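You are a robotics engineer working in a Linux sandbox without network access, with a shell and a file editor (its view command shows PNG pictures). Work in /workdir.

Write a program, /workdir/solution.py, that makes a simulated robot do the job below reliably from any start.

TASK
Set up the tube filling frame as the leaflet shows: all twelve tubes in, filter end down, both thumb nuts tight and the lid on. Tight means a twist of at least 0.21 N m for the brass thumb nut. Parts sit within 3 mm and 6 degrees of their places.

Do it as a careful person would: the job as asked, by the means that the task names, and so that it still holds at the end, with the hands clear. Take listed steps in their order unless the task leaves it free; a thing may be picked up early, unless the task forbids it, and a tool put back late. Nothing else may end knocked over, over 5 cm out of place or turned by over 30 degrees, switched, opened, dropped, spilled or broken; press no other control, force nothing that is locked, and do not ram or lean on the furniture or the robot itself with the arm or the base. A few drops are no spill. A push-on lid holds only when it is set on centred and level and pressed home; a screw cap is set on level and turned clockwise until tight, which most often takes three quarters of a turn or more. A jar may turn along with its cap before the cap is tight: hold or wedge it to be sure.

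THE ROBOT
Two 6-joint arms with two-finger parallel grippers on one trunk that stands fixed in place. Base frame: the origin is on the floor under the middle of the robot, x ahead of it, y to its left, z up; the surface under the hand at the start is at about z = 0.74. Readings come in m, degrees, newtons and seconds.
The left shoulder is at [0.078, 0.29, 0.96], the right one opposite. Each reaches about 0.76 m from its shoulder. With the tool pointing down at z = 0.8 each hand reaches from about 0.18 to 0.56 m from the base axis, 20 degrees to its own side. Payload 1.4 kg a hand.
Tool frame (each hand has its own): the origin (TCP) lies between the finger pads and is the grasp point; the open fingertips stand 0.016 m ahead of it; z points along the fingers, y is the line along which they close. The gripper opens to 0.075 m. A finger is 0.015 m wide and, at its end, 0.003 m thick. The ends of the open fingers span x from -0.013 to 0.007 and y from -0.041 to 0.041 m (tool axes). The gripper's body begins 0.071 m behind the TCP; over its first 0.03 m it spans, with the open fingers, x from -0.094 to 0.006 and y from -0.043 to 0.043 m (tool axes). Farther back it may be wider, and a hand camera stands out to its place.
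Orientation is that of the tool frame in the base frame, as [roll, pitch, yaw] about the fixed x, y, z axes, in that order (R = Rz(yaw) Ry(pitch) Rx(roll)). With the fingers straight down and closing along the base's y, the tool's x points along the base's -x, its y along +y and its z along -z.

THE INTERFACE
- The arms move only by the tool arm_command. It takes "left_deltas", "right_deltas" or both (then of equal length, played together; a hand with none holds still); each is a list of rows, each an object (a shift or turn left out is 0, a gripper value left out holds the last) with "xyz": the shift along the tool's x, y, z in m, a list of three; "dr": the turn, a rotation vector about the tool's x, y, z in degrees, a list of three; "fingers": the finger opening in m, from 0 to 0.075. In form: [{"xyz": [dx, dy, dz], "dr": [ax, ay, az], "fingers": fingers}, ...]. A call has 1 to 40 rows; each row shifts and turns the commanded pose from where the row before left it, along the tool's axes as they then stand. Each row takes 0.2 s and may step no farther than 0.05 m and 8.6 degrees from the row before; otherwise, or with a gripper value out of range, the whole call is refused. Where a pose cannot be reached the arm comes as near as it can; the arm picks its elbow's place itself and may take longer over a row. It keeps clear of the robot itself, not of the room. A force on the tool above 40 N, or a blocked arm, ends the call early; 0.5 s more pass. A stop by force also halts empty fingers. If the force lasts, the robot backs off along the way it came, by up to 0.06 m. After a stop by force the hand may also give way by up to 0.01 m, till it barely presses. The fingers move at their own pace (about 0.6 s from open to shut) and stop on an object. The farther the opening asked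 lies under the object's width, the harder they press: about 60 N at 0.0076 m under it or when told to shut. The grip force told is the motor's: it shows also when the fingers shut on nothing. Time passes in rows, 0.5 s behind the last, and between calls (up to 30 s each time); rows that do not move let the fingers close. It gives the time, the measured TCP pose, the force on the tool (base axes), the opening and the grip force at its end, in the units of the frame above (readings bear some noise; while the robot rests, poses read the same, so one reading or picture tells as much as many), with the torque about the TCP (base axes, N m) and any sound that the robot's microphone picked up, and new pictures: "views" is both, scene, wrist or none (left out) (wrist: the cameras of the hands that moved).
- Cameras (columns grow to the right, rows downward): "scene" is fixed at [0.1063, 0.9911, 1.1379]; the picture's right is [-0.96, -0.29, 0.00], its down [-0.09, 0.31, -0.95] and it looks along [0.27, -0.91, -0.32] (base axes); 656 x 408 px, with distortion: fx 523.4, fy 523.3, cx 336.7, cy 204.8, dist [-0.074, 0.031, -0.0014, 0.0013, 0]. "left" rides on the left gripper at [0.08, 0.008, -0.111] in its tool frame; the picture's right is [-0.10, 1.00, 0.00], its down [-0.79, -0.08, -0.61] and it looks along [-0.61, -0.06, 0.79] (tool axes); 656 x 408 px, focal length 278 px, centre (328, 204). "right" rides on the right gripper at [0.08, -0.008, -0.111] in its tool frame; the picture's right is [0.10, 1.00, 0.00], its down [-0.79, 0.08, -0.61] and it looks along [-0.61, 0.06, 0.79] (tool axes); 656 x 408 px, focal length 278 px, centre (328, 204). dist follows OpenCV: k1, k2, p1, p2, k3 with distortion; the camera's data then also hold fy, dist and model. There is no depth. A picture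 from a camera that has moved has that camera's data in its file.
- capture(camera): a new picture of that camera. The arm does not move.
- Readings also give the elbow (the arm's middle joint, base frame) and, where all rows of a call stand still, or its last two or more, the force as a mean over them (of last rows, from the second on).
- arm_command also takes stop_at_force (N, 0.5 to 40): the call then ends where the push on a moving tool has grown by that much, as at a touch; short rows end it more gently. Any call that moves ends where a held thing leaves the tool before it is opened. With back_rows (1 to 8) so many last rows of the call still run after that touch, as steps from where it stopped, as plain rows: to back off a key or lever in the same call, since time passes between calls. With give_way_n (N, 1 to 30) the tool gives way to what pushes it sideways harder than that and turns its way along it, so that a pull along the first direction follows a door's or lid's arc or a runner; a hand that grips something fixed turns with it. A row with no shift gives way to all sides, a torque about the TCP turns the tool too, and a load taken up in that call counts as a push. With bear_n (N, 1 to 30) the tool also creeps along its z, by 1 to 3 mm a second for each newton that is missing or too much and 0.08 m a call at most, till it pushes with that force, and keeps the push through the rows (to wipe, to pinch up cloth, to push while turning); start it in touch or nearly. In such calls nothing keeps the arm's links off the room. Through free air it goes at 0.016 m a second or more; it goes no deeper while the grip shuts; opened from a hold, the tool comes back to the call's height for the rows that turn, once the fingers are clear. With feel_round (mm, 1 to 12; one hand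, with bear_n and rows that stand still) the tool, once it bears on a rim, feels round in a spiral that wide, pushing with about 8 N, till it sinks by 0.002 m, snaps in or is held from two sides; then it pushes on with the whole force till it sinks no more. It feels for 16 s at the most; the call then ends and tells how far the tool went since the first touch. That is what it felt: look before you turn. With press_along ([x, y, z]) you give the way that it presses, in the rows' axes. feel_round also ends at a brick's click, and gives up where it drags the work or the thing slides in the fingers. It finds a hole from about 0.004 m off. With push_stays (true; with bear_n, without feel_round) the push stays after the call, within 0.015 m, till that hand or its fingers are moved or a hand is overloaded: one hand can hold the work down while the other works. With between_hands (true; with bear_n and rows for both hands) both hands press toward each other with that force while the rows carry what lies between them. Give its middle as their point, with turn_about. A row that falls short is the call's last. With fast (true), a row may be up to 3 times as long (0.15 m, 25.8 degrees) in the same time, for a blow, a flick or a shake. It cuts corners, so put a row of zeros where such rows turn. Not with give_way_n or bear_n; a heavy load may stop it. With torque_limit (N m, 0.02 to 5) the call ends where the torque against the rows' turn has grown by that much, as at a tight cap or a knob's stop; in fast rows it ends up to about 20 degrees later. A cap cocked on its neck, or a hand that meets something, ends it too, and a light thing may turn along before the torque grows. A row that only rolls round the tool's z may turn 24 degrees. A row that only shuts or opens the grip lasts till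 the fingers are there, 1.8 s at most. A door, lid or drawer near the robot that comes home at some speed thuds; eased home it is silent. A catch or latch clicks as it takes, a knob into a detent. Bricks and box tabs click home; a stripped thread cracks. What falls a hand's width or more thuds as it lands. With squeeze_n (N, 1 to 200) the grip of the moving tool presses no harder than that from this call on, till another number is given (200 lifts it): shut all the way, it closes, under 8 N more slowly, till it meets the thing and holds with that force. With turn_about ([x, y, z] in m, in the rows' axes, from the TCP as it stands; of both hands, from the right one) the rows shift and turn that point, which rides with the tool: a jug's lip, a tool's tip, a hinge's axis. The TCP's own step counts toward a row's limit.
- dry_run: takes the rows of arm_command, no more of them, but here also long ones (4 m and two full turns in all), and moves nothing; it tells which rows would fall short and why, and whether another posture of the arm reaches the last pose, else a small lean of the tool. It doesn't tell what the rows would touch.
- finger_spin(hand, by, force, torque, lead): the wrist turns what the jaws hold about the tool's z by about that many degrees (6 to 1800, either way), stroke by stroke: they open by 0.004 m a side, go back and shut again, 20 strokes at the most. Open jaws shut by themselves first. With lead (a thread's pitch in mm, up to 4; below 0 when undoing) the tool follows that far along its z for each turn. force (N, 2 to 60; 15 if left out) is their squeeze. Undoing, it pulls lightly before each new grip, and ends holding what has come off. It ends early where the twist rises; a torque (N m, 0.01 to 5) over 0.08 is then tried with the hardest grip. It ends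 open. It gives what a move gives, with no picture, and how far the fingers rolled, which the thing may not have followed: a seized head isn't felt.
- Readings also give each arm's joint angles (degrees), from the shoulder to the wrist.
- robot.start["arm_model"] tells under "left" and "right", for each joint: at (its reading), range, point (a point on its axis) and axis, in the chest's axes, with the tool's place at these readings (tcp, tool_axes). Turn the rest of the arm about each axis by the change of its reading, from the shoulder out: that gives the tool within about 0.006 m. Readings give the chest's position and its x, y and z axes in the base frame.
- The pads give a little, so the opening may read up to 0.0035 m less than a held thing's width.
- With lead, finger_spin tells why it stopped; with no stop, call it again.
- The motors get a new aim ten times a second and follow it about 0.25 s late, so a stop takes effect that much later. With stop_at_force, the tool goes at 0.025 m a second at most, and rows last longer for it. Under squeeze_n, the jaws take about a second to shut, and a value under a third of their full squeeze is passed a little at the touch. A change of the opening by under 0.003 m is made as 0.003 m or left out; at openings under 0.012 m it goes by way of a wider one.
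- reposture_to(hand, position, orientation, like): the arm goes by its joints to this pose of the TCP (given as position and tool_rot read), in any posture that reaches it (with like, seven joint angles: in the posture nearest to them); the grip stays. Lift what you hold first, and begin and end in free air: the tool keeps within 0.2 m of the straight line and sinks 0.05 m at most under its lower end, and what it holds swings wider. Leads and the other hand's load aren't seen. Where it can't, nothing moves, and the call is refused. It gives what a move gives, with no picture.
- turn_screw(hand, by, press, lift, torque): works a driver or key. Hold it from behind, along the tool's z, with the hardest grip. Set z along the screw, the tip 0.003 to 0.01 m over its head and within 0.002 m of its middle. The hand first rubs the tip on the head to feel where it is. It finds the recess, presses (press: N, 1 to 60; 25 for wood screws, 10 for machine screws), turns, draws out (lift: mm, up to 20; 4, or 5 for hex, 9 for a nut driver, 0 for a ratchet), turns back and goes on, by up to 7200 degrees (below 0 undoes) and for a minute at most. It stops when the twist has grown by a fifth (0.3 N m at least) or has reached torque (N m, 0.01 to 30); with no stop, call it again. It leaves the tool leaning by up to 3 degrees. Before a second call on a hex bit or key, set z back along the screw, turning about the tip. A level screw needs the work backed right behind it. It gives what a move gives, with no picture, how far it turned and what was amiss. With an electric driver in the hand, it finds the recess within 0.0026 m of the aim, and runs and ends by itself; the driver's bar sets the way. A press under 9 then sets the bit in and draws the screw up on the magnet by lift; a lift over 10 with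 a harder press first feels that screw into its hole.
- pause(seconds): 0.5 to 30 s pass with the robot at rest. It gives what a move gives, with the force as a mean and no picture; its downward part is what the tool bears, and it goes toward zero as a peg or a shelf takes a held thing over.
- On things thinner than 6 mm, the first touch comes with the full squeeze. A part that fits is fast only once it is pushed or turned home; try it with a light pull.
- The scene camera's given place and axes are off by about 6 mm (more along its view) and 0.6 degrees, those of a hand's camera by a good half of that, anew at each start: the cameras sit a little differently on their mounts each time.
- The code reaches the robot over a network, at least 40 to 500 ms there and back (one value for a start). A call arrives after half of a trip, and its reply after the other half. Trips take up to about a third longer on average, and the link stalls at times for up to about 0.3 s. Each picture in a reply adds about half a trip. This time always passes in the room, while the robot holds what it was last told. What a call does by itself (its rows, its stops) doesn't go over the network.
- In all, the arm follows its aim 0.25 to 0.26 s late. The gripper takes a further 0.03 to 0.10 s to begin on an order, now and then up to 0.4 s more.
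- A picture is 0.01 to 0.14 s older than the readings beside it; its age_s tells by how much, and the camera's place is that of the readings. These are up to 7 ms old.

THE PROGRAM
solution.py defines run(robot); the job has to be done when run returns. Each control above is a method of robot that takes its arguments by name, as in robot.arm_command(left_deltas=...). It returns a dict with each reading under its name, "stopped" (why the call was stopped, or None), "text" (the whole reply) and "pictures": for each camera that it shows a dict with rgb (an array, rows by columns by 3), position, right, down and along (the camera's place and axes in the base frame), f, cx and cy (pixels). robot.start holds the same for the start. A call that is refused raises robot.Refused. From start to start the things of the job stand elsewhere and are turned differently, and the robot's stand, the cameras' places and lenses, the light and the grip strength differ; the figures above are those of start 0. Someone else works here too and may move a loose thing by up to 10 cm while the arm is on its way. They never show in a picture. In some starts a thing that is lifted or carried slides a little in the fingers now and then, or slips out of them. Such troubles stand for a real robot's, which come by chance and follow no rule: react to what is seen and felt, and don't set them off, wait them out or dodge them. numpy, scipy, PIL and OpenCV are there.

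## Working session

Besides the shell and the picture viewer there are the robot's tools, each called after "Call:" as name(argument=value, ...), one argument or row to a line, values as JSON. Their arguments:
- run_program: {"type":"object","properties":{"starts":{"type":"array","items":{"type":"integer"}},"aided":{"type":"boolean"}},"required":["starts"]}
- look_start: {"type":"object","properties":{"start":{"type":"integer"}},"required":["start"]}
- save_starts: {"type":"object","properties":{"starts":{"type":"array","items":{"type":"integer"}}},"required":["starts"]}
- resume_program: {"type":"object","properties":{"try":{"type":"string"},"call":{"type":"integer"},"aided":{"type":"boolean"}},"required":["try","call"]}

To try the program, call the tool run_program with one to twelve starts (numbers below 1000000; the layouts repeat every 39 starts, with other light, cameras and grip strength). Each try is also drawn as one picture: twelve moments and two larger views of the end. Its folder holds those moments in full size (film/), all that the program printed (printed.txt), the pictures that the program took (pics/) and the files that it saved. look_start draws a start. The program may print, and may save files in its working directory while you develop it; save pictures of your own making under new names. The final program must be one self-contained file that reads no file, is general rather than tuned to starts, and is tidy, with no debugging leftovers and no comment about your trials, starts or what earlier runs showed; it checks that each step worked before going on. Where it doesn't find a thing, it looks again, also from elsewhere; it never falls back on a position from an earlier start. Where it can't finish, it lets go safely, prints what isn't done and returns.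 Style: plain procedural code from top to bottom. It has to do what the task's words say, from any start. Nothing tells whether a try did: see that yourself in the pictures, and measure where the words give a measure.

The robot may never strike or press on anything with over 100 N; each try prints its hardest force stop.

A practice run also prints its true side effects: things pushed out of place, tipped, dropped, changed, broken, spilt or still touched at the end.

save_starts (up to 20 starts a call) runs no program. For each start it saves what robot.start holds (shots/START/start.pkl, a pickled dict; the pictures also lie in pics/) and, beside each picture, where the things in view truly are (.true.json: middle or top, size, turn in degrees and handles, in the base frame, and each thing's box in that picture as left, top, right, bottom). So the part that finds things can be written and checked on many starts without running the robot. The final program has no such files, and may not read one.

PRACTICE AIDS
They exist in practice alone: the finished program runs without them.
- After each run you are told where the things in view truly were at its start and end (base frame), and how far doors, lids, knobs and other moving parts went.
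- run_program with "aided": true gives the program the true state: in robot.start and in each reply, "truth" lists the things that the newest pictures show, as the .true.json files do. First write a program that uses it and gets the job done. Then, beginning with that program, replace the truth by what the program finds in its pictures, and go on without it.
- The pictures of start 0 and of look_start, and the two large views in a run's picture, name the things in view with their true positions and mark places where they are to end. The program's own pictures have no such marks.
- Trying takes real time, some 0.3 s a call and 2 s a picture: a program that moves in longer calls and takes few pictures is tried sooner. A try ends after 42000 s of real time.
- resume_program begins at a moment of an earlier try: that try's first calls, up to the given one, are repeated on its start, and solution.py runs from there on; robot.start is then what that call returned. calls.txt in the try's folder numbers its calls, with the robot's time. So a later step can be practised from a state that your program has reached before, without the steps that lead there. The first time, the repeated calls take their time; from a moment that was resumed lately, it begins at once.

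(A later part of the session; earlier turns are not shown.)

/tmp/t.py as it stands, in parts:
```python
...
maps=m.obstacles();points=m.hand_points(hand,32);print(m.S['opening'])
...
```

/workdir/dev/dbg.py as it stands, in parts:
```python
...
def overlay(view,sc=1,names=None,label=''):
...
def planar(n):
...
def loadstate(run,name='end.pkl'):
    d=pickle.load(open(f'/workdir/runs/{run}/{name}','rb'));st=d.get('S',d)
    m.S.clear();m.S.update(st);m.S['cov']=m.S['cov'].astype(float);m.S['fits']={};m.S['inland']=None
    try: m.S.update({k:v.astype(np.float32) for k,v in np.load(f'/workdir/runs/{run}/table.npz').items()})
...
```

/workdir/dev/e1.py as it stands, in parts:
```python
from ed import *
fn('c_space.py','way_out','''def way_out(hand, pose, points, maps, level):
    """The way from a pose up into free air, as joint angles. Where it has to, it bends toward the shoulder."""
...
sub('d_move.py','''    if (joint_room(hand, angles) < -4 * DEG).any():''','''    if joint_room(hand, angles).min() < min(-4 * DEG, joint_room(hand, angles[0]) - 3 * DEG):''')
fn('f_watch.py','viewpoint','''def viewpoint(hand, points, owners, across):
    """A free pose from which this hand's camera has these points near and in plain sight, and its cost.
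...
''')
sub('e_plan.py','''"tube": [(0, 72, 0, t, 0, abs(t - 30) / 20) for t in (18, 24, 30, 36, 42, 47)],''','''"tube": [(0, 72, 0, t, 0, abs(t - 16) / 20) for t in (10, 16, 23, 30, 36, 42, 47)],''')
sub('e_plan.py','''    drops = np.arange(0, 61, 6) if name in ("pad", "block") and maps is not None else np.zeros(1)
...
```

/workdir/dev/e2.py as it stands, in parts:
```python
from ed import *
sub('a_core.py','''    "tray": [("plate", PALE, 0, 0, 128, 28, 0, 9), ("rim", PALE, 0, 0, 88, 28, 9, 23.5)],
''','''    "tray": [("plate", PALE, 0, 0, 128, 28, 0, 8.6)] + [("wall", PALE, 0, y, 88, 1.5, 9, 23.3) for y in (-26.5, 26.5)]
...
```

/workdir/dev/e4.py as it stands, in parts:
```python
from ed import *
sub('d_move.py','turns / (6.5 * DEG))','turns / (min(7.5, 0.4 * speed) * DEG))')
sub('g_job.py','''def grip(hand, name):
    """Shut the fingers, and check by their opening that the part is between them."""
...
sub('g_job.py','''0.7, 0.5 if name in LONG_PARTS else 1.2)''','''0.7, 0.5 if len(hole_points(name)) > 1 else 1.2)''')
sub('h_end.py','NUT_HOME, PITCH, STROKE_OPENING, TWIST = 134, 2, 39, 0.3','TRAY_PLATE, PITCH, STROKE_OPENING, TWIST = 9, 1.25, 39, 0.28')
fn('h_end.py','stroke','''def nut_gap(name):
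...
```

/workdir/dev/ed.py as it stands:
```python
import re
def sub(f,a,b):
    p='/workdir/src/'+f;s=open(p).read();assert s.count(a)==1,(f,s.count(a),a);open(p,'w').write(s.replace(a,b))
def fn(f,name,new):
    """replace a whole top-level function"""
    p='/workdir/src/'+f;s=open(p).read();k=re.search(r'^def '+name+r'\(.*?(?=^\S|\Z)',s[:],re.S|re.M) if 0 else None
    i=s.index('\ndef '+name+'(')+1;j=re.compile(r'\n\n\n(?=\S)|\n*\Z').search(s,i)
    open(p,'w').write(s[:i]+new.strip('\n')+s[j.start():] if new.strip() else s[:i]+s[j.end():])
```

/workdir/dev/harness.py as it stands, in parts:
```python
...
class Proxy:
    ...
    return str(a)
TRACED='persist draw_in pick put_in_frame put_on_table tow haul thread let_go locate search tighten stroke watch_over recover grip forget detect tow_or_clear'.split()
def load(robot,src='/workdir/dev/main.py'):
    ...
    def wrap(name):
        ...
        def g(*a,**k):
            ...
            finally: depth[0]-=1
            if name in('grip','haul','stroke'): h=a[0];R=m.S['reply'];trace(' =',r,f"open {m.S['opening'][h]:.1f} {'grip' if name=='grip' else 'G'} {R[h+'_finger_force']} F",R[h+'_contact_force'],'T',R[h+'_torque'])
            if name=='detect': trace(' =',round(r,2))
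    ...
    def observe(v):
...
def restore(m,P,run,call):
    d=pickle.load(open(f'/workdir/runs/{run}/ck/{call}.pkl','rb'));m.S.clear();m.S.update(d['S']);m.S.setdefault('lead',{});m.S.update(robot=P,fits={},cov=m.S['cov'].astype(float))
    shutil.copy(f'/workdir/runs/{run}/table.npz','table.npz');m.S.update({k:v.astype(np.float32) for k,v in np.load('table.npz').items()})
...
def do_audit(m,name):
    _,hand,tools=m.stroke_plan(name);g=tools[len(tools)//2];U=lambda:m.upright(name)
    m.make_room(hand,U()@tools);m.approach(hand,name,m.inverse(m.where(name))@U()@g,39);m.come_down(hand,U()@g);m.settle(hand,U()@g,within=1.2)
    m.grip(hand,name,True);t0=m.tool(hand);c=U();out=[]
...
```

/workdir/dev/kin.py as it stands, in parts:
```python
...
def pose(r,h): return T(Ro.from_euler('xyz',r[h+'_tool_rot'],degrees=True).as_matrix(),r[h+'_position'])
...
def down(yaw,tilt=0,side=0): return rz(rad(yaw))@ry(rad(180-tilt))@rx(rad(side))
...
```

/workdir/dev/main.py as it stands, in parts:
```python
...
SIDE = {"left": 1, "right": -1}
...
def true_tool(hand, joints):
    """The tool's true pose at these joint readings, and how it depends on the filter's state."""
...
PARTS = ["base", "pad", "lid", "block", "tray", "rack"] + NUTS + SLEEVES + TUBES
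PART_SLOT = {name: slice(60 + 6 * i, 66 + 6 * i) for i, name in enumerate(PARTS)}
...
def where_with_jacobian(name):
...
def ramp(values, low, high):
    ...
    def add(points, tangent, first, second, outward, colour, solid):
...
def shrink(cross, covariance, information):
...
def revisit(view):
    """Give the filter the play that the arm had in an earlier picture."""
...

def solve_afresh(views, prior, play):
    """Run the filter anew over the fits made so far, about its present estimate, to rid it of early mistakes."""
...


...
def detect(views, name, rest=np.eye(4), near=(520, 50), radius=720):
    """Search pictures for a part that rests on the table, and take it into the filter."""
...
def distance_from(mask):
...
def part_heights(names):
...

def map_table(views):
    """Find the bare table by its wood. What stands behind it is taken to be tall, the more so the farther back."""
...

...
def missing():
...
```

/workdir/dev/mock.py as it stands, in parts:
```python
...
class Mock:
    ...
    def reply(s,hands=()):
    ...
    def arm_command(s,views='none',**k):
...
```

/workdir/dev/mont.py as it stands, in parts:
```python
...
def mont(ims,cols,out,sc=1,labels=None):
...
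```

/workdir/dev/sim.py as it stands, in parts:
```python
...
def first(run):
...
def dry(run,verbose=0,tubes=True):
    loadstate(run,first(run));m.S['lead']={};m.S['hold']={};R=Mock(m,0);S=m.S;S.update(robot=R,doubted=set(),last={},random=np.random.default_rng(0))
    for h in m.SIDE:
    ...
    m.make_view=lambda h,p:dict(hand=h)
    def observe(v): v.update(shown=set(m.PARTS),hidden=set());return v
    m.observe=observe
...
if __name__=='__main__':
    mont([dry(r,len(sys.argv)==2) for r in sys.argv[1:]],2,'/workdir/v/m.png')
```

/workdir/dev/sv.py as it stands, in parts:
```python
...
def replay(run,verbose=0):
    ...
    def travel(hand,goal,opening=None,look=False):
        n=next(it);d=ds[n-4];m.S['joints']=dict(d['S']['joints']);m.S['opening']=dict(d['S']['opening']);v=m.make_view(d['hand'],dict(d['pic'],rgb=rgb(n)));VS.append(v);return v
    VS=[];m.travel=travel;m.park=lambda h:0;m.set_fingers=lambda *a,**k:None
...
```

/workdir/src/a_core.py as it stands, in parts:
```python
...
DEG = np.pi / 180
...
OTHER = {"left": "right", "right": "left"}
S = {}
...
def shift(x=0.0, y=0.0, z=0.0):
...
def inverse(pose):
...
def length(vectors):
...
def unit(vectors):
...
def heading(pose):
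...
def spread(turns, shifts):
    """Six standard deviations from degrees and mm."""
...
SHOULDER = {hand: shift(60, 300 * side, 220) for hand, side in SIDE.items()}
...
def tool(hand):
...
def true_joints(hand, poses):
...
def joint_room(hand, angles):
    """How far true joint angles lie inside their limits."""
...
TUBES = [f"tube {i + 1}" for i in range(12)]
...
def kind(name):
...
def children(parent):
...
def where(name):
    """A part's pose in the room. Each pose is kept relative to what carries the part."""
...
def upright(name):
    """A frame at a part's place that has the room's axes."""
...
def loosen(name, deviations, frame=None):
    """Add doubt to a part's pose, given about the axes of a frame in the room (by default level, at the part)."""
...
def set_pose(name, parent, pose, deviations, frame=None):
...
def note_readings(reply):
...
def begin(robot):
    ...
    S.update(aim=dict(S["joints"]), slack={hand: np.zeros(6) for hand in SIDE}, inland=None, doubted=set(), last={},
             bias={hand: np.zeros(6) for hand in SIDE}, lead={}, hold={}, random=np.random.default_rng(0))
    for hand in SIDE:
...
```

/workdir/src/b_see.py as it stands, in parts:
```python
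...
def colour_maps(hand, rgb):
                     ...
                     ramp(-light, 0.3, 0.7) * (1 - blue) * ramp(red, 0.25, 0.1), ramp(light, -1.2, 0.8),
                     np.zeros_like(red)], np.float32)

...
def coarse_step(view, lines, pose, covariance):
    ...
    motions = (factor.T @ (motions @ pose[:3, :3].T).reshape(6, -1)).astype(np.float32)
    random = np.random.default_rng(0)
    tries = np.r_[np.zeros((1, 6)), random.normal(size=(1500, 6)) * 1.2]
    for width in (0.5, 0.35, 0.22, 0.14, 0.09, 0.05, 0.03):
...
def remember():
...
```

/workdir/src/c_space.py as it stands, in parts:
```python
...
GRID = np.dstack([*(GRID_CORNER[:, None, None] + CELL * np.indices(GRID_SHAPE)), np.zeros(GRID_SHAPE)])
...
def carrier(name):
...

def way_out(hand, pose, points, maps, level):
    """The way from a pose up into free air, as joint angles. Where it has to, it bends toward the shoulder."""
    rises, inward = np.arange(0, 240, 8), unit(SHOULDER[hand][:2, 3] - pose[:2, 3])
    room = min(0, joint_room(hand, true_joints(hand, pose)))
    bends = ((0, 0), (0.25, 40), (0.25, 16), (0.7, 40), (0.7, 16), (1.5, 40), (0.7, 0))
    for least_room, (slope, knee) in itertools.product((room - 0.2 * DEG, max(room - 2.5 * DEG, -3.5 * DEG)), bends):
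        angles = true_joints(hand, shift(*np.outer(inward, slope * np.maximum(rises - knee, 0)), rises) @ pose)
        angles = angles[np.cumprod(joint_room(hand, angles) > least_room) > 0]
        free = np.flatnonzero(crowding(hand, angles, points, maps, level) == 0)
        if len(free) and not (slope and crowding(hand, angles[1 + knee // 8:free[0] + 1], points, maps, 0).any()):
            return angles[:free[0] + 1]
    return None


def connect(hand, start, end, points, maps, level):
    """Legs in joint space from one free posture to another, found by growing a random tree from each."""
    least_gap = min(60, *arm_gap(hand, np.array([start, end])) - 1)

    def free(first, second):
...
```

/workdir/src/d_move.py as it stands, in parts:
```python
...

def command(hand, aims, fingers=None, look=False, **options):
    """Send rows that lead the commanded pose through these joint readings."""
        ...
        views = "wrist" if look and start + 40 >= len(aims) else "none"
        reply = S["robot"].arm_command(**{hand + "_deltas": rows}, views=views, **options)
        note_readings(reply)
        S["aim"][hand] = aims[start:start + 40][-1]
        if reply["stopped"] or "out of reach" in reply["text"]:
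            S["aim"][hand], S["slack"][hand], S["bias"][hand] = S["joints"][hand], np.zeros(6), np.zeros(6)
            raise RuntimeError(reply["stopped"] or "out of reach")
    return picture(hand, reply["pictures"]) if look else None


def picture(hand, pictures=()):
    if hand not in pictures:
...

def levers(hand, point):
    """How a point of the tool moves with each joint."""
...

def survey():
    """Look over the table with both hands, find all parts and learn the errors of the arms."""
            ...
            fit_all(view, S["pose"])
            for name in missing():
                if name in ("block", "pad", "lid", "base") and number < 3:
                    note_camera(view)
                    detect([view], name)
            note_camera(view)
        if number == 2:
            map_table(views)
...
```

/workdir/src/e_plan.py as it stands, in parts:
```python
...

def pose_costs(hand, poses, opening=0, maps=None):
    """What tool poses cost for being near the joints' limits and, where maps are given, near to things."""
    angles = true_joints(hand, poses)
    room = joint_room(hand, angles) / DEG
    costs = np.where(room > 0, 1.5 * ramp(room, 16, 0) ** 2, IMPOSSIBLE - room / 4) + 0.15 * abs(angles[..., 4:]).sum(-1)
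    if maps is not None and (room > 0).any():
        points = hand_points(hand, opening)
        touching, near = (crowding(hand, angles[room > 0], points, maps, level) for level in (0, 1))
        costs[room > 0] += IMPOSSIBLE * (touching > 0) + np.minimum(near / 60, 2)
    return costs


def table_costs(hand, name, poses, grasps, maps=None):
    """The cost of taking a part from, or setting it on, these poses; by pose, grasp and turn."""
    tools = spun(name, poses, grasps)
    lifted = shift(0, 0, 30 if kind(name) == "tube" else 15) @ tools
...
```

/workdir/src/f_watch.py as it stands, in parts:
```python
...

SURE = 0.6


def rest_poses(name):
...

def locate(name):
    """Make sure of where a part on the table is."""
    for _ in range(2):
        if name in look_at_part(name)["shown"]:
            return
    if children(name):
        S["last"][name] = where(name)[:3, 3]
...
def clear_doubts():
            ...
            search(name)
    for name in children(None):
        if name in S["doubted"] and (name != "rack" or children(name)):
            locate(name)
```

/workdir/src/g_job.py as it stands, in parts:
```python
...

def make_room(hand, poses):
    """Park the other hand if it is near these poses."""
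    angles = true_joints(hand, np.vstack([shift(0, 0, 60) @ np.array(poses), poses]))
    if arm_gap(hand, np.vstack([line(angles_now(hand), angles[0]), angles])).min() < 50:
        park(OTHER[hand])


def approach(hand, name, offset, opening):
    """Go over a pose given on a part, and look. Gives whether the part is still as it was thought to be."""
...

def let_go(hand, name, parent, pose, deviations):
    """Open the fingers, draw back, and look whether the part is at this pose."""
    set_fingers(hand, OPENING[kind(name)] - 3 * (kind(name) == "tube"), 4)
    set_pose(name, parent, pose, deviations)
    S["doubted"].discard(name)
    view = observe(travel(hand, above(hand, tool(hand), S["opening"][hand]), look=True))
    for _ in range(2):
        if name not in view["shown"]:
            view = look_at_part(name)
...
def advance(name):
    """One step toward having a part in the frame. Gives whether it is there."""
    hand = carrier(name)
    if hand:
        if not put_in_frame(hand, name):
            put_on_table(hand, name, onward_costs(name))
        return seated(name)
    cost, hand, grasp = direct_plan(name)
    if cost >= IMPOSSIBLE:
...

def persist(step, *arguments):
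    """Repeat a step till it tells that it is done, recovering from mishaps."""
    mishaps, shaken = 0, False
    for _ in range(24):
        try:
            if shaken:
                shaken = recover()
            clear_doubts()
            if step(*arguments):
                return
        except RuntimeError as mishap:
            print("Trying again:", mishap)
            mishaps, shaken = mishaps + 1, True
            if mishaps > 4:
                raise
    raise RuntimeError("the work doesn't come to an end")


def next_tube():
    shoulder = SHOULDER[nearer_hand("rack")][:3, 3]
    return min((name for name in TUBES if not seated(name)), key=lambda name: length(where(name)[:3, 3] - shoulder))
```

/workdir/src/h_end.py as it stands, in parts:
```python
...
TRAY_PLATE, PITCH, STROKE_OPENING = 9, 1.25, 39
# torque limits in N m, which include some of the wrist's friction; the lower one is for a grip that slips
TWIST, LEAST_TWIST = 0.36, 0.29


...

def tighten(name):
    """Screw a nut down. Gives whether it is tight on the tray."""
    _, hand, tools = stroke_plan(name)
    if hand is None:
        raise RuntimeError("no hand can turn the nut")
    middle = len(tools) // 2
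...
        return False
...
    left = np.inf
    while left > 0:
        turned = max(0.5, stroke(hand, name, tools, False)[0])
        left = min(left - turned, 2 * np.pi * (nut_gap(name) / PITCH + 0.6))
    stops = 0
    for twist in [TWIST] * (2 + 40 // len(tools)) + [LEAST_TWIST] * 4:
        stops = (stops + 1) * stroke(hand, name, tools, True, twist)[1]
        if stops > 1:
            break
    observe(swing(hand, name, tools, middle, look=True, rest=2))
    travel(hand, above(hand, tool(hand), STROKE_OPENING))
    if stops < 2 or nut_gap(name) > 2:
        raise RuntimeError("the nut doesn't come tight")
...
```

```bash
cd /workdir/dev; cat > /tmp/e3.py <<'EOF'
from ed import *
sub('d_move.py','''def command(hand, aims''','''def control(name, **arguments):
    try:
        note_readings(getattr(S["robot"], name)(**arguments))
    except S["robot"].Refused as refusal:
        raise RuntimeError(f"the robot refuses: {refusal}") from refusal
    return S["reply"]


def command(hand, aims''')
sub('d_move.py','''        reply = S["robot"].arm_command(**{hand + "_deltas": rows}, views=views, **options)
        note_readings(reply)
''','''        reply = control("arm_command", **{hand + "_deltas": rows}, views=views, **options)
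''')
sub('d_move.py','''np.zeros(6), np.zeros(6)
            raise''','''np.zeros(6), np.zeros(6)
            if not reply["stopped"]:
                # as after a stop, make the commanded pose the measured one
                control("reposture_to", hand=hand, position=reply[hand + "_position"],
                        orientation=reply[hand + "_tool_rot"], like=reply[hand + "_joint angles"])
            raise''')
fn('c_space.py','way_out','''
def way_out(hand, pose, points, maps, level):
    """The way from a pose up into free air, as joint angles.

    Where it has to, it bends toward the shoulder or back along the fingers.
    """
    rises, room = np.arange(0, 240, 8), min(0, joint_room(hand, true_joints(hand, pose)))
    rooms = (room - 0.2 * DEG, max(room - 2.5 * DEG, -3.5 * DEG))
    backs = unit(np.array([SHOULDER[hand][:2, 3] - pose[:2, 3], -pose[:2, 2]]))
    bends = ((0, 0), (0.25, 40), (0.25, 16), (0.7, 40), (0.7, 16), (1.5, 40), (0.7, 0), (0.7, 72))
    for least_room, back, (slope, knee) in itertools.product(rooms, backs, bends):
        angles = true_joints(hand, shift(*np.outer(back, slope * np.maximum(rises - knee, 0)), rises) @ pose)
        angles = angles[np.cumprod(joint_room(hand, angles) > least_room) > 0]
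        free = np.flatnonzero(crowding(hand, angles, points, maps, level) == 0)
        if len(free) and not (slope and crowding(hand, angles[1 + knee // 8:free[0] + 1], points, maps, 0).any()):
            return angles[:free[0] + 1]
    return None
''')
fn('e_plan.py','pose_costs','''
def pose_costs(hand, poses, opening=0, maps=None):
    """What tool poses cost for being near the joints' limits, near postures that failed, and near things in the maps."""
    angles = true_joints(hand, poses)
    room = joint_room(hand, angles) / DEG
    costs = np.where(room > 0, 1.5 * ramp(room, 16, 0) ** 2, IMPOSSIBLE - room / 4)
    costs += 0.15 * abs(angles[..., 4:]).sum(-1)
    for failed_hand, posture in S["failures"][1:]:
        costs += 2 * (failed_hand == hand) * ramp(length(angles - posture), 25 * DEG, 10 * DEG)
    if maps is not None and (room > 0).any():
        points = hand_points(hand, opening)
        touching, near = (crowding(hand, angles[room > 0], points, maps, level) for level in (0, 1))
        costs[room > 0] += IMPOSSIBLE * (touching > 0) + np.minimum(near / 60, 2)
    return costs
''')
sub('a_core.py','''lead={}, hold={}, random=np.random.default_rng(0))''','''lead={}, hold={}, random=np.random.default_rng(0),
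             posture=(None, np.zeros(6)), failures=[])''')
fn('g_job.py','make_room','''
def make_room(hand, poses):
    """Note where a hand is going to work, and park the other one if it is near."""
    angles = true_joints(hand, np.vstack([shift(0, 0, 60) @ np.array(poses), poses]))
    S["posture"] = hand, angles[len(poses)]
    if arm_gap(hand, np.vstack([line(angles_now(hand), angles[0]), angles])).min() < 50:
        park(OTHER[hand])
''')
fn('g_job.py','let_go','''
def let_go(hand, name, parent, pose, deviations):
    """Open the fingers, draw back and look. Till the part shows at this pose, it is in doubt."""
    set_pose(name, parent, pose, deviations)
    S["doubted"].add(name)
    set_fingers(hand, OPENING[kind(name)] - 3 * (name in TUBES), 4)
    observe(rise(hand, look=True))
''')
sub('g_job.py','''    hand = carrier(name)
    if hand:
        if not put_in_frame(hand, name):
            put_on_table(hand, name, onward_costs(name))
        return seated(name)
''','''    if seated(name):
        return True
    hand = carrier(name)
    if hand:
        if not put_in_frame(hand, name):
            put_on_table(hand, name, onward_costs(name))
        return False
''')
fn('g_job.py','persist','''
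def persist(step, *arguments):
    """Repeat a step till it tells that it is done, recovering from mishaps and making sure of parts in doubt."""
    S["failures"], shaken = [], False
    for _ in range(30):
        try:
            if shaken:
                recover()
            shaken = False
            clear_doubts()
            if step(*arguments):
                return
        except RuntimeError as mishap:
            print("Trying again:", mishap)
            shaken = True
            S["failures"].append(S["posture"])
            if len(S["failures"]) > 5:
                raise
    raise RuntimeError("the work doesn't come to an end")
''')
sub('d_move.py','''def levers(hand, point):''','''def rise(hand, look=False):
    """Take the hand and its load up into free air."""
    return travel(hand, above(hand, tool(hand), S["opening"][hand]), look=look)


def levers(hand, point):''')
import re
for f in ('g_job.py','h_end.py'):
    p='/workdir/src/'+f;s=open(p).read()
    s,n=re.subn(r'travel\(hand, above\(hand, tool\(hand\), (S\["opening"\]\[hand\]|PINCH_OPENING|STROKE_OPENING)\)',r'rise(hand',s);print(f,n)
    open(p,'w').write(s)
fn('f_watch.py','search','''
def confirm(name):
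    """Look at a part, twice if need be. One that doesn't show is given up, unless it carries others."""
    if any(name in look_at_part(name)["shown"] for _ in range(2)):
        return True
    if not children(name):
        forget(name)
    return False


def search(name):
    """Find a part that isn't where it was thought to be: near its last place first, then all over the table."""
    centre, views = where(name)[:3, 3] if name in S["pose"] else S["last"].get(name, TABLE_MIDDLE), []
    support = SEATS[kind(name)][0] if kind(name) in SEATS else None
    for seat in seat_poses(name) if support == "base" or support and seated(support) else ():
        if length(seat[:2, 3] - centre[:2]) < 20:
            set_pose(name, support, seat, spread(0.5, (0.5, 0.5, 2)))
            if confirm(name):
                return
    for radius in (60, 110, 110, 160, 220, 300, 700, 700, 700, 700, 700, 700):
        spots = GRID[::10, ::10][(S["inland"][::10, ::10] > 0)]
        spots = spots[length(spots[:, :2] - centre[:2]) < max(radius, length(spots[:, :2] - centre[:2]).min() + 60)]
        middle = spots[S["random"].integers(len(spots))] if radius > 150 else spots.mean(0)
        views = views[-5:] + [look_at(spots[length(spots - middle) < 120])]
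        for rest in rest_poses(name):
            if len(views) > 1 and detect(views, name, rest, centre[:2], radius + 60) and confirm(name):
                return
    raise RuntimeError(f"the {kind(name)} is nowhere to be seen")
''')
fn('f_watch.py','locate','''
def locate(name):
    """Make sure of where a part is."""
    if not confirm(name):
        search(name)
''')
sub('f_watch.py','''    for name in children(None):
        if name in S["doubted"] and''','''    for name in standing():
        if name in S["doubted"] and''')
sub('f_watch.py','SURE = 0.6\n','SURE = 0.6\nTABLE_MIDDLE = np.array([480.0, 50, 0])\n')
sub('h_end.py','''# torque limits in N m, which include some of the wrist's friction; the lower one is for a grip that slips
TWIST, LEAST_TWIST = 0.36, 0.29
''','''# torques in N m, as read: of a nut that is down, and the most that the wrist's friction takes
DOWN_TWIST, MOST_FRICTION = 0.15, 0.13
# torques beyond that friction: the aim, what will do where the grip slips, and the limit
TWIST, LEAST_TWIST, TWIST_LIMIT = 0.32, 0.25, 0.55
''')
fn('h_end.py','stroke','''
def stroke(hand, name, tools, enough=None):
    """Grip a nut and turn it. Gives how far the hand turned, and the torques that it felt.

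    A light grip turns it in one go, and slips once it is down. Where a torque is asked for, a firm grip turns it
    step by step, till that has been felt twice.
    """
    observe(swing(hand, name, tools, 0, look=True, rest=2))
    settle(hand, upright(name) @ tools[0], within=1.2)
    grip(hand, name, bool(enough))
    start, twists = tool(hand), [0]
    try:
        for end in range(1, len(tools)) if enough else [len(tools) - 1]:
            swing(hand, name, tools, end, 5 if enough else 40, torque_limit=TWIST_LIMIT)
            twists.append(S["reply"][hand + "_torque"][2])
            if enough and sorted(twists)[-2] > enough:
                break
    except RuntimeError:
        twists.append(TWIST_LIMIT * ("torque" in (S["reply"]["stopped"] or "")))
    set_fingers(hand, STROKE_OPENING, 3)
    turned = (heading(start) - heading(tool(hand)) + 0.5) % (2 * np.pi) - 0.5
    S["pose"][name][2, 3] -= np.clip(nut_gap(name), 0, PITCH * max(turned, 0) / (2 * np.pi))
    loosen(name, spread(0, (0, 0, 0.5)))
    return turned, twists[1:]


def run_down(hand, name, tools):
    """Turn a nut till it is felt or seen to be down. Gives the torque that the wrist's friction took."""
    left, twists = np.inf, []
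    while left > 0 and not (twists and twists[-1] > DOWN_TWIST and nut_gap(name) < 1):
        turned, felt = stroke(hand, name, tools)
        left, twists = min(left - max(turned, 0.5), 2 * np.pi * (nut_gap(name) / PITCH + 1.5)), twists + felt
    return min(np.median(twists), MOST_FRICTION)
''')
fn('h_end.py','tighten','''
def tighten(name):
    """Screw a nut down. Gives whether it is tight on the tray."""
    _, hand, tools = stroke_plan(name)
    if hand is None:
        raise RuntimeError("no hand can turn the nut")
    middle = len(tools) // 2
    make_room(hand, upright(name) @ tools)
    if not approach(hand, name, inverse(where(name)) @ upright(name) @ tools[middle], STROKE_OPENING):
        return False
    come_down(hand, upright(name) @ tools[middle])
    friction, twists = run_down(hand, name, tools), [0]
    for _ in range(2 + 80 // len(tools)):
        twists = sorted(twists + stroke(hand, name, tools, friction + TWIST)[1])
        if twists[-2] > friction + TWIST:
            break
    observe(swing(hand, name, tools, middle, look=True, rest=2))
    rise(hand)
    if twists[-2] < friction + LEAST_TWIST or nut_gap(name) > 2:
        raise RuntimeError("the nut doesn't come tight")
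    return True
''')
EOF
PYTHONPATH=.:$PYTHONPATH python3 /tmp/e3.py; python3 -c "import build"
sed -i "s/m.S\['lead'\]={};m.S\['hold'\]={};/m.S.update(lead={},hold={},failures=[],posture=(None,np.zeros(6)));/; s/def observe(v): v.update(shown=set(m.PARTS),hidden=set());return v/def observe(v): v.update(shown=set(m.PARTS),hidden=set());S['doubted'].clear();return v/" sim.py
sed -i "s/m.S\['fits'\]={};m.S\['inland'\]=None$/m.S['fits']={};m.S['inland']=None;m.S.setdefault('failures',[])/" dbg.py
sed -i "s/m.S.setdefault('lead',{});/m.S.setdefault('lead',{});m.S.setdefault('failures',[]);m.S.setdefault('posture',(None,np.zeros(6)));/; s/locate search tighten/locate confirm search tighten/" harness.py
sed -i "s/trace(' =',r,f/trace(' =',r and (round(r[0],1),' '.join(f'{x:.2f}' for x in r[1])),f/" harness.py
grep -n "rise(hand" ../src/*.py; PYTHONPATH=.:$PYTHONPATH python3 /tmp/t.py | sed -n 4,9p; python3 sim.py 040_start196 040_start200
```

```text
g_job.py 4
h_end.py 1
../src/d_move.py:119:def rise(hand, look=False):
../src/g_job.py:60:    check_hold(hand, name, rise(hand, look=True))
../src/g_job.py:79:    observe(rise(hand, look=True))
../src/g_job.py:211:    if name not in observe(rise(hand, look=True))["shown"]:
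../src/g_job.py:254:    if name not in observe(rise(hand, look=True))["shown"]:
../src/g_job.py:313:    rise(hand)
../src/h_end.py:87:    rise(hand)
goal 2 15
goal 1 13
now 2 1
now 1 1
both 2 1
both 1 1
040_start196 16s 254M 311c tow:base96 st2.1 tow:pad72 l:pad(drop5) l:block r:sleeve 1 r:sleeve 2 r:tray l:nut 1 l40 r:nut 2 l37 l:lid
040_start200 19s 277M 330c tow:base144 tow:base120 st2.7 tow:pad144 l:pad(drop23) l:block l:sleeve 1 r:sleeve 2 r:tray r:nut 1 l40 l:nut 2 l31 l:lid
```

```bash
cd /workdir/dev; cat > /tmp/t.py <<'EOF'
import resource
R=lambda:resource.getrusage(0).ru_maxrss>>10
import sv
from dbg import *
print('import',R())
for n in ('detect','map_table','solve_afresh','make_view'):
    def w(f,n):
        def g(*a,**k):
            b=R();r=f(*a,**k)
            if R()>b+3: print(n,a[1] if n=='detect' else '',b,R())
            return r
        return g
    setattr(m,n,w(getattr(m,n),n))
sv.replay('040_start206');print(R())
EOF
PYTHONPATH=.:$PYTHONPATH python3 /tmp/t.py | tail -12
```

```text
make_view  182 196
make_view  196 211
make_view  211 225
make_view  225 239
make_view  239 254
make_view  254 269
make_view  269 284
make_view  284 298
detect base 298 319
map_table  323 351
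detect tray 351 355
map_table  355 361Traceback (most recent call last):
  File "/tmp/t.py", line 14, in <module>
    sv.replay('040_start206');print(R())
    ~~~~~~~~~^^^^^^^^^^^^^^^^
  File "/workdir/dev/sv.py", line 21, in replay
    print(run,f'{time.time()-t:.0f}s','missing',m.missing(),'rack',planar('rack'),*err,flush=True);return VS
                                                                   ~~~~~~^^^^^^^^
  File "/workdir/dev/dbg.py", line 18, in planar
    M=m.where(n);return np.r_[M[:3,3],np.degrees(m.heading(M))]
  File "/workdir/dev/main.py", line 262, in where
    return where(S["parent"][name]) @ S["pose"][name]
                 ~~~~~~~~~~~^^^^^^
KeyError: 'rack'
```

```bash
cd /workdir; grep -H -E "search|locate" runs/040_*/trace.txt | sed 's/runs.040_start//; s/.trace.txt//' | cut -c1-100; cd dev; sed -i "s/'rack',planar('rack'),/'rack',planar('rack') if 'rack' in m.S['pose'] else None,/" sv.py; python3 sv.py 040_start206 040_start195;  sed -i 's/np.zeros_like(red)\], np.float32)/np.zeros_like(red)], np.float16)/' ../src/b_see.py; python3 sv.py 040_start206 040_start195; head -12 ../runs/040_start206/trace.txt | cut -c1-140
```

```text
196:c512 p204 t956   search tray
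200:c242 p93 t541   locate sleeve 1
200:c814 p275 t1909      locate base
203:c49 p20 t158     locate base
204:c795 p266 t1975   search lid
206:c98 p35 t261   locate sleeve 1
040_start206 8s missing ['rack'] rack None base [12.3 -3.7] pad [13.9 -4.4] block [15.2 -3.9]
040_start195 10s missing [] rack [308.2 264.4  -0.2 -80.7] base [-0.6 -0.6] pad [-3.8  1.4] block [-3.3  0.6]
040_start206 13s missing [] rack [394.5 353.2   0.   86.7] base [11.8 -2.1] pad [12.8 -2.6] block [13.9 -2.4]
040_start195 12s missing [] rack [308.  264.4  -0.2 -80.7] base [-0.8 -0.7] pad [-4.   1.3] block [-3.6  0.6]
c17 p16 t63  persist station_base
c17 p16 t63   tow_or_clear base ((-112,[-0.5  0.9],#9),(112,[-0.9 -0.5],#9)) (pad)
c17 p16 t63    pick left pad (<2,-0,18>,<2,-0,18>)
c18 p17 t82      see l 8 bad: nut2 
c21 p17 t88     grip left pad
c22 p17 t90      = None open 52.4 grip 59.0 F [-3.2, -0.2, 0.7] T [-0.05, 0.02, 0.02]
c24 p18 t94      see l 8 bad: nut2  held pad ok [624.1 259.3  88.2]
c24 p18 t94    put_on_table left pad {} #550
c25 p19 t100      see l 2 bad:   held pad ok [438.7 577.2  93.3]
c27 p19 t105     let_go left pad None <434,577,0> #6
c29 p20 t109       see l 2 bad:  
c29 p20 t109   tow_or_clear base ((-112,[-0.5  0.9],#9),(112,[-0.9 -0.5],#9)) ()
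```

```bash
cd /workdir/dev; cat > t63.py <<'EOF'
"""survey replays: detection shares"""
import sys,glob,os,sv
from dbg import *
f=m.detect;out={}
def g(v,n,*a,**k):
    r=f(v,n,*a,**k)
    if r or len(v)>1: out[n]=r
    return r
m.detect=g
for pre in sys.argv[1:]:
  for r in sorted(glob.glob(f'/workdir/runs/{pre}*')):
    out.clear();so=sys.stdout;sys.stdout=open(os.devnull,'w');t=time.time();sv.replay(os.path.basename(r));sys.stdout=so
    print(r[-12:],f'{time.time()-t:.0f}s',' '.join(f'{k.replace(" ","")} {v:.2f}' for k,v in out.items() if v<.9),'MISSING' if m.missing() else '',flush=True)
EOF
python3 t63.py 040 > /tmp/a.txt & python3 t63.py 037 > /tmp/b.txt; wait; cat /tmp/a.txt /tmp/b.txt
```

```text
040_start195 19s rack 0.88 nut1 0.88 nut2 0.88 
040_start196 18s nut1 0.90 nut2 0.88 
040_start197 17s rack 0.87 nut1 0.89 nut2 0.88 
040_start200 18s nut1 0.89 nut2 0.88 
040_start201 15s pad 0.83 nut1 0.89 nut2 0.86 
040_start203 21s rack 0.89 nut2 0.77 
040_start204 18s base 0.90 rack 0.84 nut1 0.84 nut2 0.84 
040_start206 18s base 0.88 lid 0.83 nut1 0.87 nut2 0.86 
040_start208 16s tray 0.86 nut2 0.89 
040_start210 17s nut1 0.89 nut2 0.88 
040_start212 19s block 0.90 nut2 0.89 
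040_start213 20s nut1 0.88 nut2 0.86 
037_start199 18s block 0.81 nut2 0.89 
037_start207 20s nut2 0.84 
037_start215 17s rack 0.86 nut1 0.89 nut2 0.84 
037_start217 20s rack 0.86 nut1 0.83 nut2 0.79 
037_start220 16s block 0.85 rack 0.90 nut2 0.87 
037_start221 19s nut1 0.90 nut2 0.89 
037_start224 19s nut1 0.90 nut2 0.85 
037_start226 19s block 0.86 rack 0.89 nut2 0.78 
037_start228 18s rack 0.90 nut2 0.84 
037_start230 16s rack 0.89 nut1 0.88 nut2 0.85 
037_start231 18s block 0.90 nut1 0.87 nut2 0.88 
037_start232 21s tray 0.90 rack 0.89 nut1 0.89 nut2 0.87 
```

```bash
cd /workdir/dev; cat > /tmp/e4.py <<'EOF'
from ed import *
sub('b_see.py','''    random = np.random.default_rng(0)
    spots = np.c_[spots.real''','''    random = S["random"]
    spots = np.c_[spots.real''')
EOF
PYTHONPATH=.:$PYTHONPATH python3 /tmp/e4.py; cat > t64.py <<'EOF'
"""repeat multi-view detections with other seeds"""
import sys,glob,os,sv
from dbg import *
f=m.detect;out=[]
def g(v,n,*a,**k):
    if len(v)>1 and n in KINDS:
        st=m.remember();res=[]
        for s in range(6):
            r=f(v,n,*a,**k);res.append(f'{r:.2f}'+(f'@{planar(n)[0]:.0f},{planar(n)[1]:.0f}' if r and (s==0 or m.length(planar(n)[:2]-p0)>8) else ''))
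            if s==0: p0=planar(n)[:2] if r else np.zeros(2)
            m.S.update({k_:x.copy() for k_,x in st.items()})
        out.append(n+' '+' '.join(res))
    return f(v,n,*a,**k)
m.detect=g;KINDS=sys.argv[1].split(',')
for pre in sys.argv[2:]:
  for r in sorted(glob.glob(f'/workdir/runs/{pre}*')):
    out.clear();so=sys.stdout;sys.stdout=open(os.devnull,'w');t=time.time();sv.replay(os.path.basename(r));sys.stdout=so
    print(r[-8:],*out,flush=True)
EOF
python3 t64.py rack,tray 040 > /tmp/a.txt & python3 t64.py rack,tray 037 > /tmp/b.txt; wait; cat /tmp/a.txt /tmp/b.txt
```

```text
Still running in the background as job /tmp/bash_jobs.1000/46897746e008 (pid 12341).
```

```bash
cat /tmp/a.txt /tmp/b.txt
```

```text
start195 tray 0.94@618,-197 0.94 0.94 0.94 0.94 0.94 rack 0.87@310,265 0.88 0.90 0.90 0.90 0.90
start196 tray 0.93@678,-211 0.93@695,-209 0.93@700,-209 0.93@700,-209 0.00 0.93@695,-209 rack 0.93@308,324 0.92 0.92 0.93 0.93 0.93
start197 tray 0.95@641,-112 0.95 0.95 0.95 0.95 0.95 rack 0.87@335,445 0.86 0.87 0.86 0.87 0.88
start200 tray 0.99@609,-188 0.99 0.99@606,-172 0.99@606,-172 0.99@607,-169 0.99@606,-171 rack 0.95@368,439 0.94 0.94 0.94 0.95 0.95
start201 tray 0.96@674,-403 0.97@677,-385 0.97@679,-385 0.97 0.96 0.97@679,-385 rack 0.91@364,221 0.90 0.90 0.90 0.90 0.90
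start203 tray 0.96@650,-409 0.96 0.96 0.96 0.96 0.96@665,-394 rack 0.89@380,186 0.89 0.89 0.89 0.89 0.89
start204 tray 0.91@480,-395 0.91 0.00 0.91 0.91 0.92 rack 0.85@298,298 0.84 0.85@301,288 0.83 0.85 0.85
start206 tray 0.95@659,-204 0.95 0.96@658,-222 0.95 0.95@657,-190 0.95 rack 0.94@399,355 0.94 0.93 0.94 0.94 0.94
start208 tray 0.87@734,-139 0.86 0.86 0.86 0.87 0.86@753,-137 rack 0.91@365,448 0.90 0.91 0.91 0.91 0.91
start210 tray 0.99@484,-443 0.99 0.99 0.99 0.99 0.99 rack 0.93@325,275 0.94 0.93 0.94 0.94 0.94
start212 tray 0.97@661,-212 0.97 0.97@661,-194 0.97 0.97 0.97 rack 0.91@417,257 0.91 0.91 0.91 0.91 0.91
start213 tray 0.97@582,-186 0.97@582,-204 0.97 0.97@582,-204 0.97 0.97 rack 0.93@329,298 0.92@326,309 0.92@326,309 0.93 0.93 0.93@326,309
start199 tray 0.98@769,-172 0.98@752,-173 0.98@752,-172 0.98@752,-173 0.98 0.98 rack 0.93@498,359 0.93 0.93 0.93 0.93 0.93
start207 tray 0.93@785,-274 0.93@804,-274 0.93 0.93 0.93 0.93@803,-274 rack 0.87@472,224 0.86 0.85 0.85 0.91 0.86
start215 tray 0.96@689,-93 0.96 0.97@690,-113 0.96@688,-73 0.96@688,-74 0.96 rack 0.87@462,427 0.87@455,437 0.87 0.87 0.86 0.87
start217 tray 0.93@758,-158 0.92@755,-182 0.92@757,-181 0.92@757,-180 0.95 0.92@757,-179 rack 0.88@473,272 0.00 0.00 0.88 0.87@466,265 0.87
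start220 tray 0.93@729,-88 0.94@748,-65 0.93 0.93 0.94@747,-66 0.94@747,-68 rack 0.89@495,372 0.86 0.80 0.90 0.80 0.86
start221 tray 0.98@660,-74 0.97@659,-54 0.98 0.97 0.98@658,-92 0.97 rack 0.91@462,441 0.92 0.91 0.91 0.91 0.91
start224 tray 0.95@652,-182 0.95 0.96 0.95@643,-197 0.95 0.96 rack 0.90@389,272 0.91@390,263 0.90 0.90 0.91 0.90
start226 tray 0.91@695,-385 0.91 0.91@711,-382 0.91 0.91 0.91 rack 0.87@520,235 0.89 0.89 0.89 0.88 0.89
start228 tray 0.95@666,-276 0.95@682,-283 0.95@680,-282 0.95@680,-282 0.95 0.95@680,-283 rack 0.88@365,365 0.89@371,356 0.89 0.90 0.90@372,356 0.90@372,356
start230 tray 0.99@482,-200 0.99 0.99 0.99 0.99@483,-215 0.99 rack 0.88@396,383 0.90@397,373 0.89@393,374 0.89 0.88 0.88
start231 tray 0.98@817,-194 0.98@798,-199 0.98 0.98 0.98 0.98@798,-199 rack 0.87@501,258 0.87 0.91@508,264 0.91@507,265 0.91@510,266 0.91@509,265
start232 tray 0.90@755,-437 0.89 0.90@761,-450 0.90@761,-451 0.90@761,-452 0.90@761,-451 rack 0.90@454,216 0.90 0.90 0.90 0.90 0.90
```

```bash
cd /workdir/dev; cat > /tmp/t.py <<'EOF'
import sys,glob,os,sv
from dbg import *
f=m.detect;ims=[]
def g(v,n,*a,**k):
    if len(v)>1 and n=='tray':
        st=m.remember()
        for s in range(4):
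            r=f(v,n,*a,**k);print(round(r,2),planar(n),planar('base'),planar('lid'),np.sqrt(np.diag(m.S['cov'][m.PART_SLOT[n],m.PART_SLOT[n]]))[3:])
            if s in(0,2):
                for w in sorted(v,key=lambda w:m.length(w['camera'][:3,3]-m.where(n)[:3,3]))[:2]:
                    m.revisit(w);ims.append(overlay(w,1,['tray','lid'],label=str(s)))
            m.S.update({k_:x.copy() for k_,x in st.items()})
        mont(ims,2,'/workdir/v/m.png');sys.exit()
    return f(v,n,*a,**k)
m.detect=g
sv.replay('040_start200')
EOF
PYTHONPATH=.:$PYTHONPATH python3 /tmp/t.py
```

```text
0.99 [ 608.51 -188.31    0.05  -95.75] [ 537.37   57.75    0.49 -167.74] [ 388.42 -202.87   -0.15  164.83] [3.33 3.19 0.19]
0.99 [ 607.57 -186.54    0.05   84.36] [ 535.98   59.35    0.49 -167.63] [ 387.53 -201.54   -0.15  164.94] [3.33 3.19 0.19]
0.99 [ 606.13 -171.5     0.06   85.41] [ 530.23   72.77    0.5  -166.6 ] [ 386.52 -190.7    -0.15  165.97] [3.34 3.21 0.19]
0.99 [ 606.07 -171.63    0.06  -94.61] [ 530.2    72.66    0.5  -166.61] [ 386.43 -190.77   -0.15  165.95] [3.34 3.21 0.19]
```

View /workdir/v/m.png

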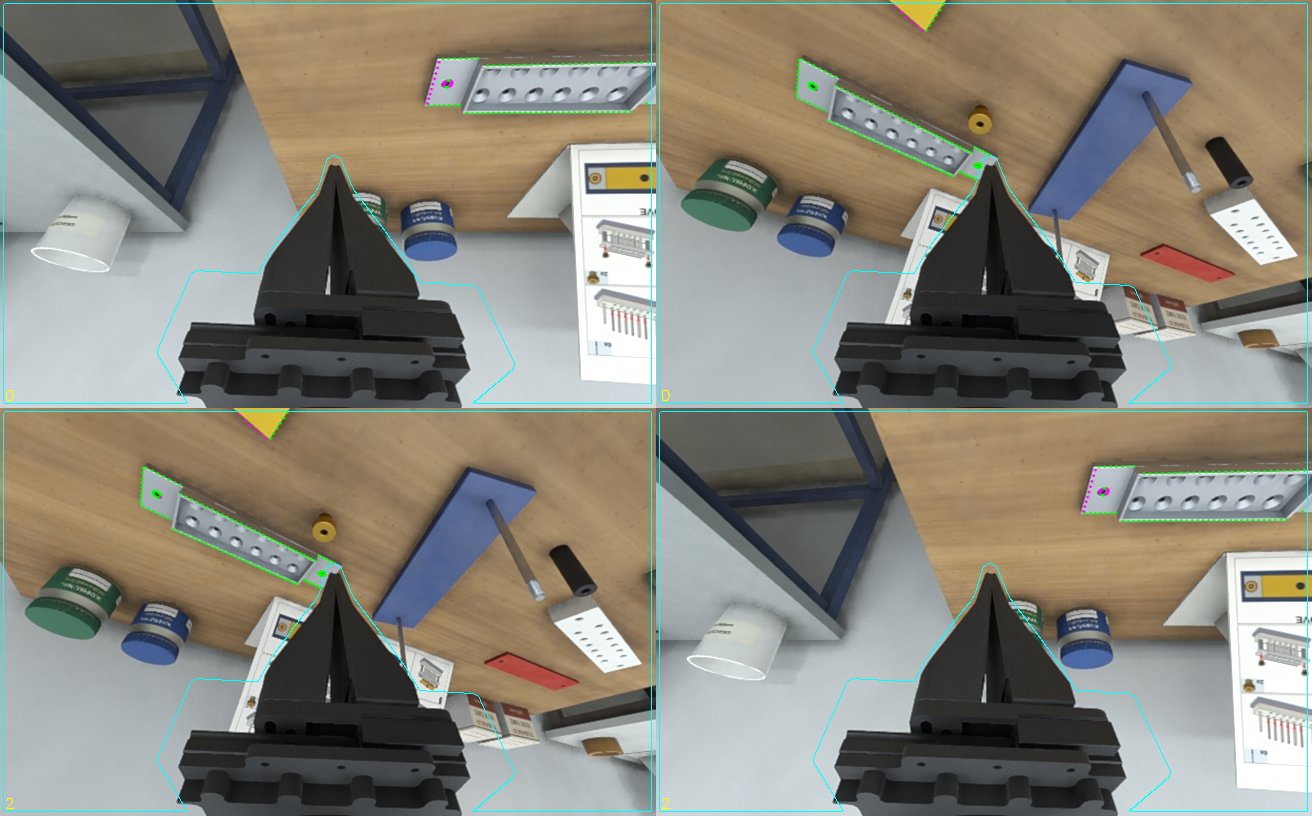

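```bash
cd /workdir/dev; cat > /tmp/e5.py <<'EOF'
from ed import *
sub('d_move.py','''            for name in missing():
                detect(views, name)
        else:
            solve_afresh(views, prior, max(1, play / 2))
    map_table(views)
''','''            for name, _ in itertools.product(missing(), range(3)):
                if name not in S["pose"]:
                    detect(views, name)
        else:
            solve_afresh(views, prior, max(1, play / 2))
    map_table(views)
    pin_room()
''')
sub('d_move.py','''def survey():''','''def pin_room():
    """Pictures tell only how things lie to each other. Keep them all from drifting off the map of the table."""
    jacobian = sum(true_tool(hand, S["joints"][hand])[1] * (np.arange(len(S["cov"])) % 30 < 18) for hand in SIDE)[2:5]
    cross = S["cov"] @ jacobian.T
    shrink(cross, jacobian @ cross, np.diag([0.05 * DEG, 0.5, 0.5]) ** -2.0 if False else np.diag(np.array([0.05 * DEG, 0.5, 0.5]) ** -2.0))


def survey():''')
fn('d_move.py','pin_room','''
def pin_room(name):
    """Pictures tell only how things lie to each other. Take one part's pose as given, lest all drift off the map."""
    jacobian = where_with_jacobian(name)[1]
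    cross = S["cov"] @ jacobian.T
    shrink(cross, jacobian @ cross, np.diag(spread((90, 90, 0.1), (0.7, 0.7, 100)) ** -2))
''')
sub('d_move.py','    pin_room()\n','''    for name in children(None)[:1]:
        pin_room(name)
''')
EOF
PYTHONPATH=.:$PYTHONPATH python3 /tmp/e5.py; python3 -c "import build"; cat > /tmp/t.py <<'EOF'
import glob,os
from dbg import *
import sim
for r in sorted(glob.glob('/workdir/runs/040*')+glob.glob('/workdir/runs/037*')):
    r=os.path.basename(r);loadstate(r,sim.first(r));o=[]
    for n in m.PARTS[:10]:
        d=m.distance_from(m.part_heights([x for x in m.PARTS[:10] if x!=n])>0);me=m.part_heights([n])>0
        o.append(f"{n[:2]} {d[me].min():.0f}/{m.S['inland'][me].min():.0f}/{min(m.length((m.where(n)-m.SHOULDER[h])[:2,3]) for h in m.SIDE):.0f}")
    near=m.GRID[:,425,0][m.S['inland'][:,425]>0].min()
    print(r[-3:],f'{near:.0f}',' '.join(o))
EOF
PYTHONPATH=.:$PYTHONPATH python3 /tmp/t.py
```

```text
199 364 ba 44/44/595 pa 24/36/677 li 60/195/566 bl 24/186/566 tr 63/54/706 ra 38/102/443 nu 98/86/443 nu 159/36/365 sl 60/190/583 sl 63/117/688
207 366 ba 70/74/563 pa 46/74/674 li 62/136/499 bl 46/192/552 tr 37/44/742 ra 58/62/423 nu 62/50/372 nu 37/162/599 sl 70/36/431 sl 52/112/686
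215 370 ba 28/85/583 pa 44/132/604 li 92/60/460 bl 28/58/491 tr 31/123/652 ra 60/48/418 nu 73/48/468 nu 31/112/719 sl 73/154/556 sl 52/42/423
217 374 ba 36/18/509 pa 57/26/691 li 23/108/462 bl 57/166/558 tr 111/66/692 ra 36/42/404 nu 23/164/521 nu 26/102/514 sl 42/220/584 sl 26/86/472
220 360 ba 34/78/525 pa 40/92/658 li 42/98/520 bl 30/184/548 tr 87/10/707 ra 30/64/432 nu 42/30/425 nu 128/211/537 sl 81/45/386 sl 48/180/596
221 328 ba 44/10/545 pa 66/71/707 li 30/150/460 bl 32/187/530 tr 52/114/632 ra 32/94/427 nu 52/184/534 nu 30/162/440 sl 78/56/378 sl 52/156/564
224 314 ba 24/46/353 pa 42/130/607 li 24/158/439 bl 122/40/504 tr 32/58/600 ra 38/30/327 nu 43/146/493 nu 54/165/480 sl 38/152/437 sl 40/214/497
226 400 ba 56/44/599 pa 60/115/692 li 39/122/567 bl 42/198/570 tr 26/96/642 ra 42/80/463 nu 50/36/394 nu 26/117/475 sl 39/106/461 sl 62/204/634
228 260 ba 53/64/563 pa 46/29/651 li 22/210/445 bl 42/130/499 tr 22/42/618 ra 42/52/322 nu 93/93/386 nu 28/206/461 sl 103/114/398 sl 53/82/611
230 260 ba 39/152/463 pa 188/41/701 li 32/38/329 bl 30/174/465 tr 39/178/430 ra 30/90/343 nu 32/104/317 nu 44/126/519 sl 78/48/352 sl 44/116/542
231 416 ba 32/63/578 pa 56/125/723 li 54/170/588 bl 56/174/586 tr 58/72/745 ra 32/36/441 nu 55/70/444 nu 66/80/457 sl 64/20/469 sl 54/96/459
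232 364 ba 24/110/573 pa 64/34/711 li 30/218/559 bl 66/197/548 tr 30/99/708 ra 66/42/400 nu 70/92/408 nu 24/58/399 sl 54/44/372 sl 54/118/443
195 222 ba 28/34/442 pa 56/105/508 li 28/86/350 bl 41/182/386 tr 49/38/564 ra 27/40/251 nu 106/114/304 nu 64/16/196 sl 27/168/363 sl 49/225/472
196 220 ba 34/46/387 pa 50/40/559 li 64/132/424 bl 45/168/399 tr 64/36/640 ra 34/40/249 nu 76/70/618 nu 93/167/557 sl 76/196/369 sl 76/222/439
197 220 ba 24/118/350 pa 24/34/538 li 40/74/339 bl 24/116/473 tr 45/52/607 ra 43/46/310 nu 62/31/291 nu 24/126/416 sl 68/215/489 sl 40/204/373
200 272 ba 85/52/521 pa 74/82/633 li 81/30/340 bl 61/172/464 tr 34/70/558 ra 61/41/341 nu 81/138/350 nu 34/162/515 sl 91/140/382 sl 89/10/341
201 264 ba 36/144/444 pa 20/46/542 li 42/38/351 bl 20/120/455 tr 64/110/613 ra 86/50/311 nu 64/92/310 nu 64/80/548 sl 110/92/343 sl 36/134/540
203 258 ba 60/78/513 pa 60/55/593 li 112/66/320 bl 52/60/454 tr 120/105/592 ra 52/80/338 nu 101/56/286 nu 50/212/419 sl 50/188/399 sl 58/197/499
204 224 ba 22/114/532 pa 70/101/529 li 26/78/424 bl 22/184/389 tr 38/97/431 ra 82/28/239 nu 71/121/421 nu 41/92/269 sl 38/158/331 sl 78/62/254
206 280 ba 20/72/533 pa 20/37/563 li 62/164/459 bl 22/194/443 tr 96/90/597 ra 36/74/337 nu 53/40/300 nu 81/180/440 sl 53/102/340 sl 36/162/467
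208 260 ba 34/64/414 pa 74/60/597 li 93/98/450 bl 18/173/472 tr 93/42/709 ra 18/44/339 nu 34/66/345 nu 102/134/357 sl 76/186/454 sl 125/60/648
210 222 ba 31/46/434 pa 87/24/629 li 31/86/387 bl 44/146/384 tr 54/74/445 ra 44/54/266 nu 54/128/304 nu 105/82/570 sl 34/114/504 sl 86/76/260
212 302 ba 50/118/478 pa 44/99/594 li 29/158/448 bl 20/196/469 tr 59/65/593 ra 20/46/356 nu 63/32/302 nu 52/40/300 sl 29/108/357 sl 28/224/523
213 228 ba 32/42/545 pa 26/66/515 li 59/112/341 bl 26/172/408 tr 32/118/529 ra 56/42/264 nu 52/124/395 nu 62/182/402 sl 52/78/384 sl 62/26/300
```

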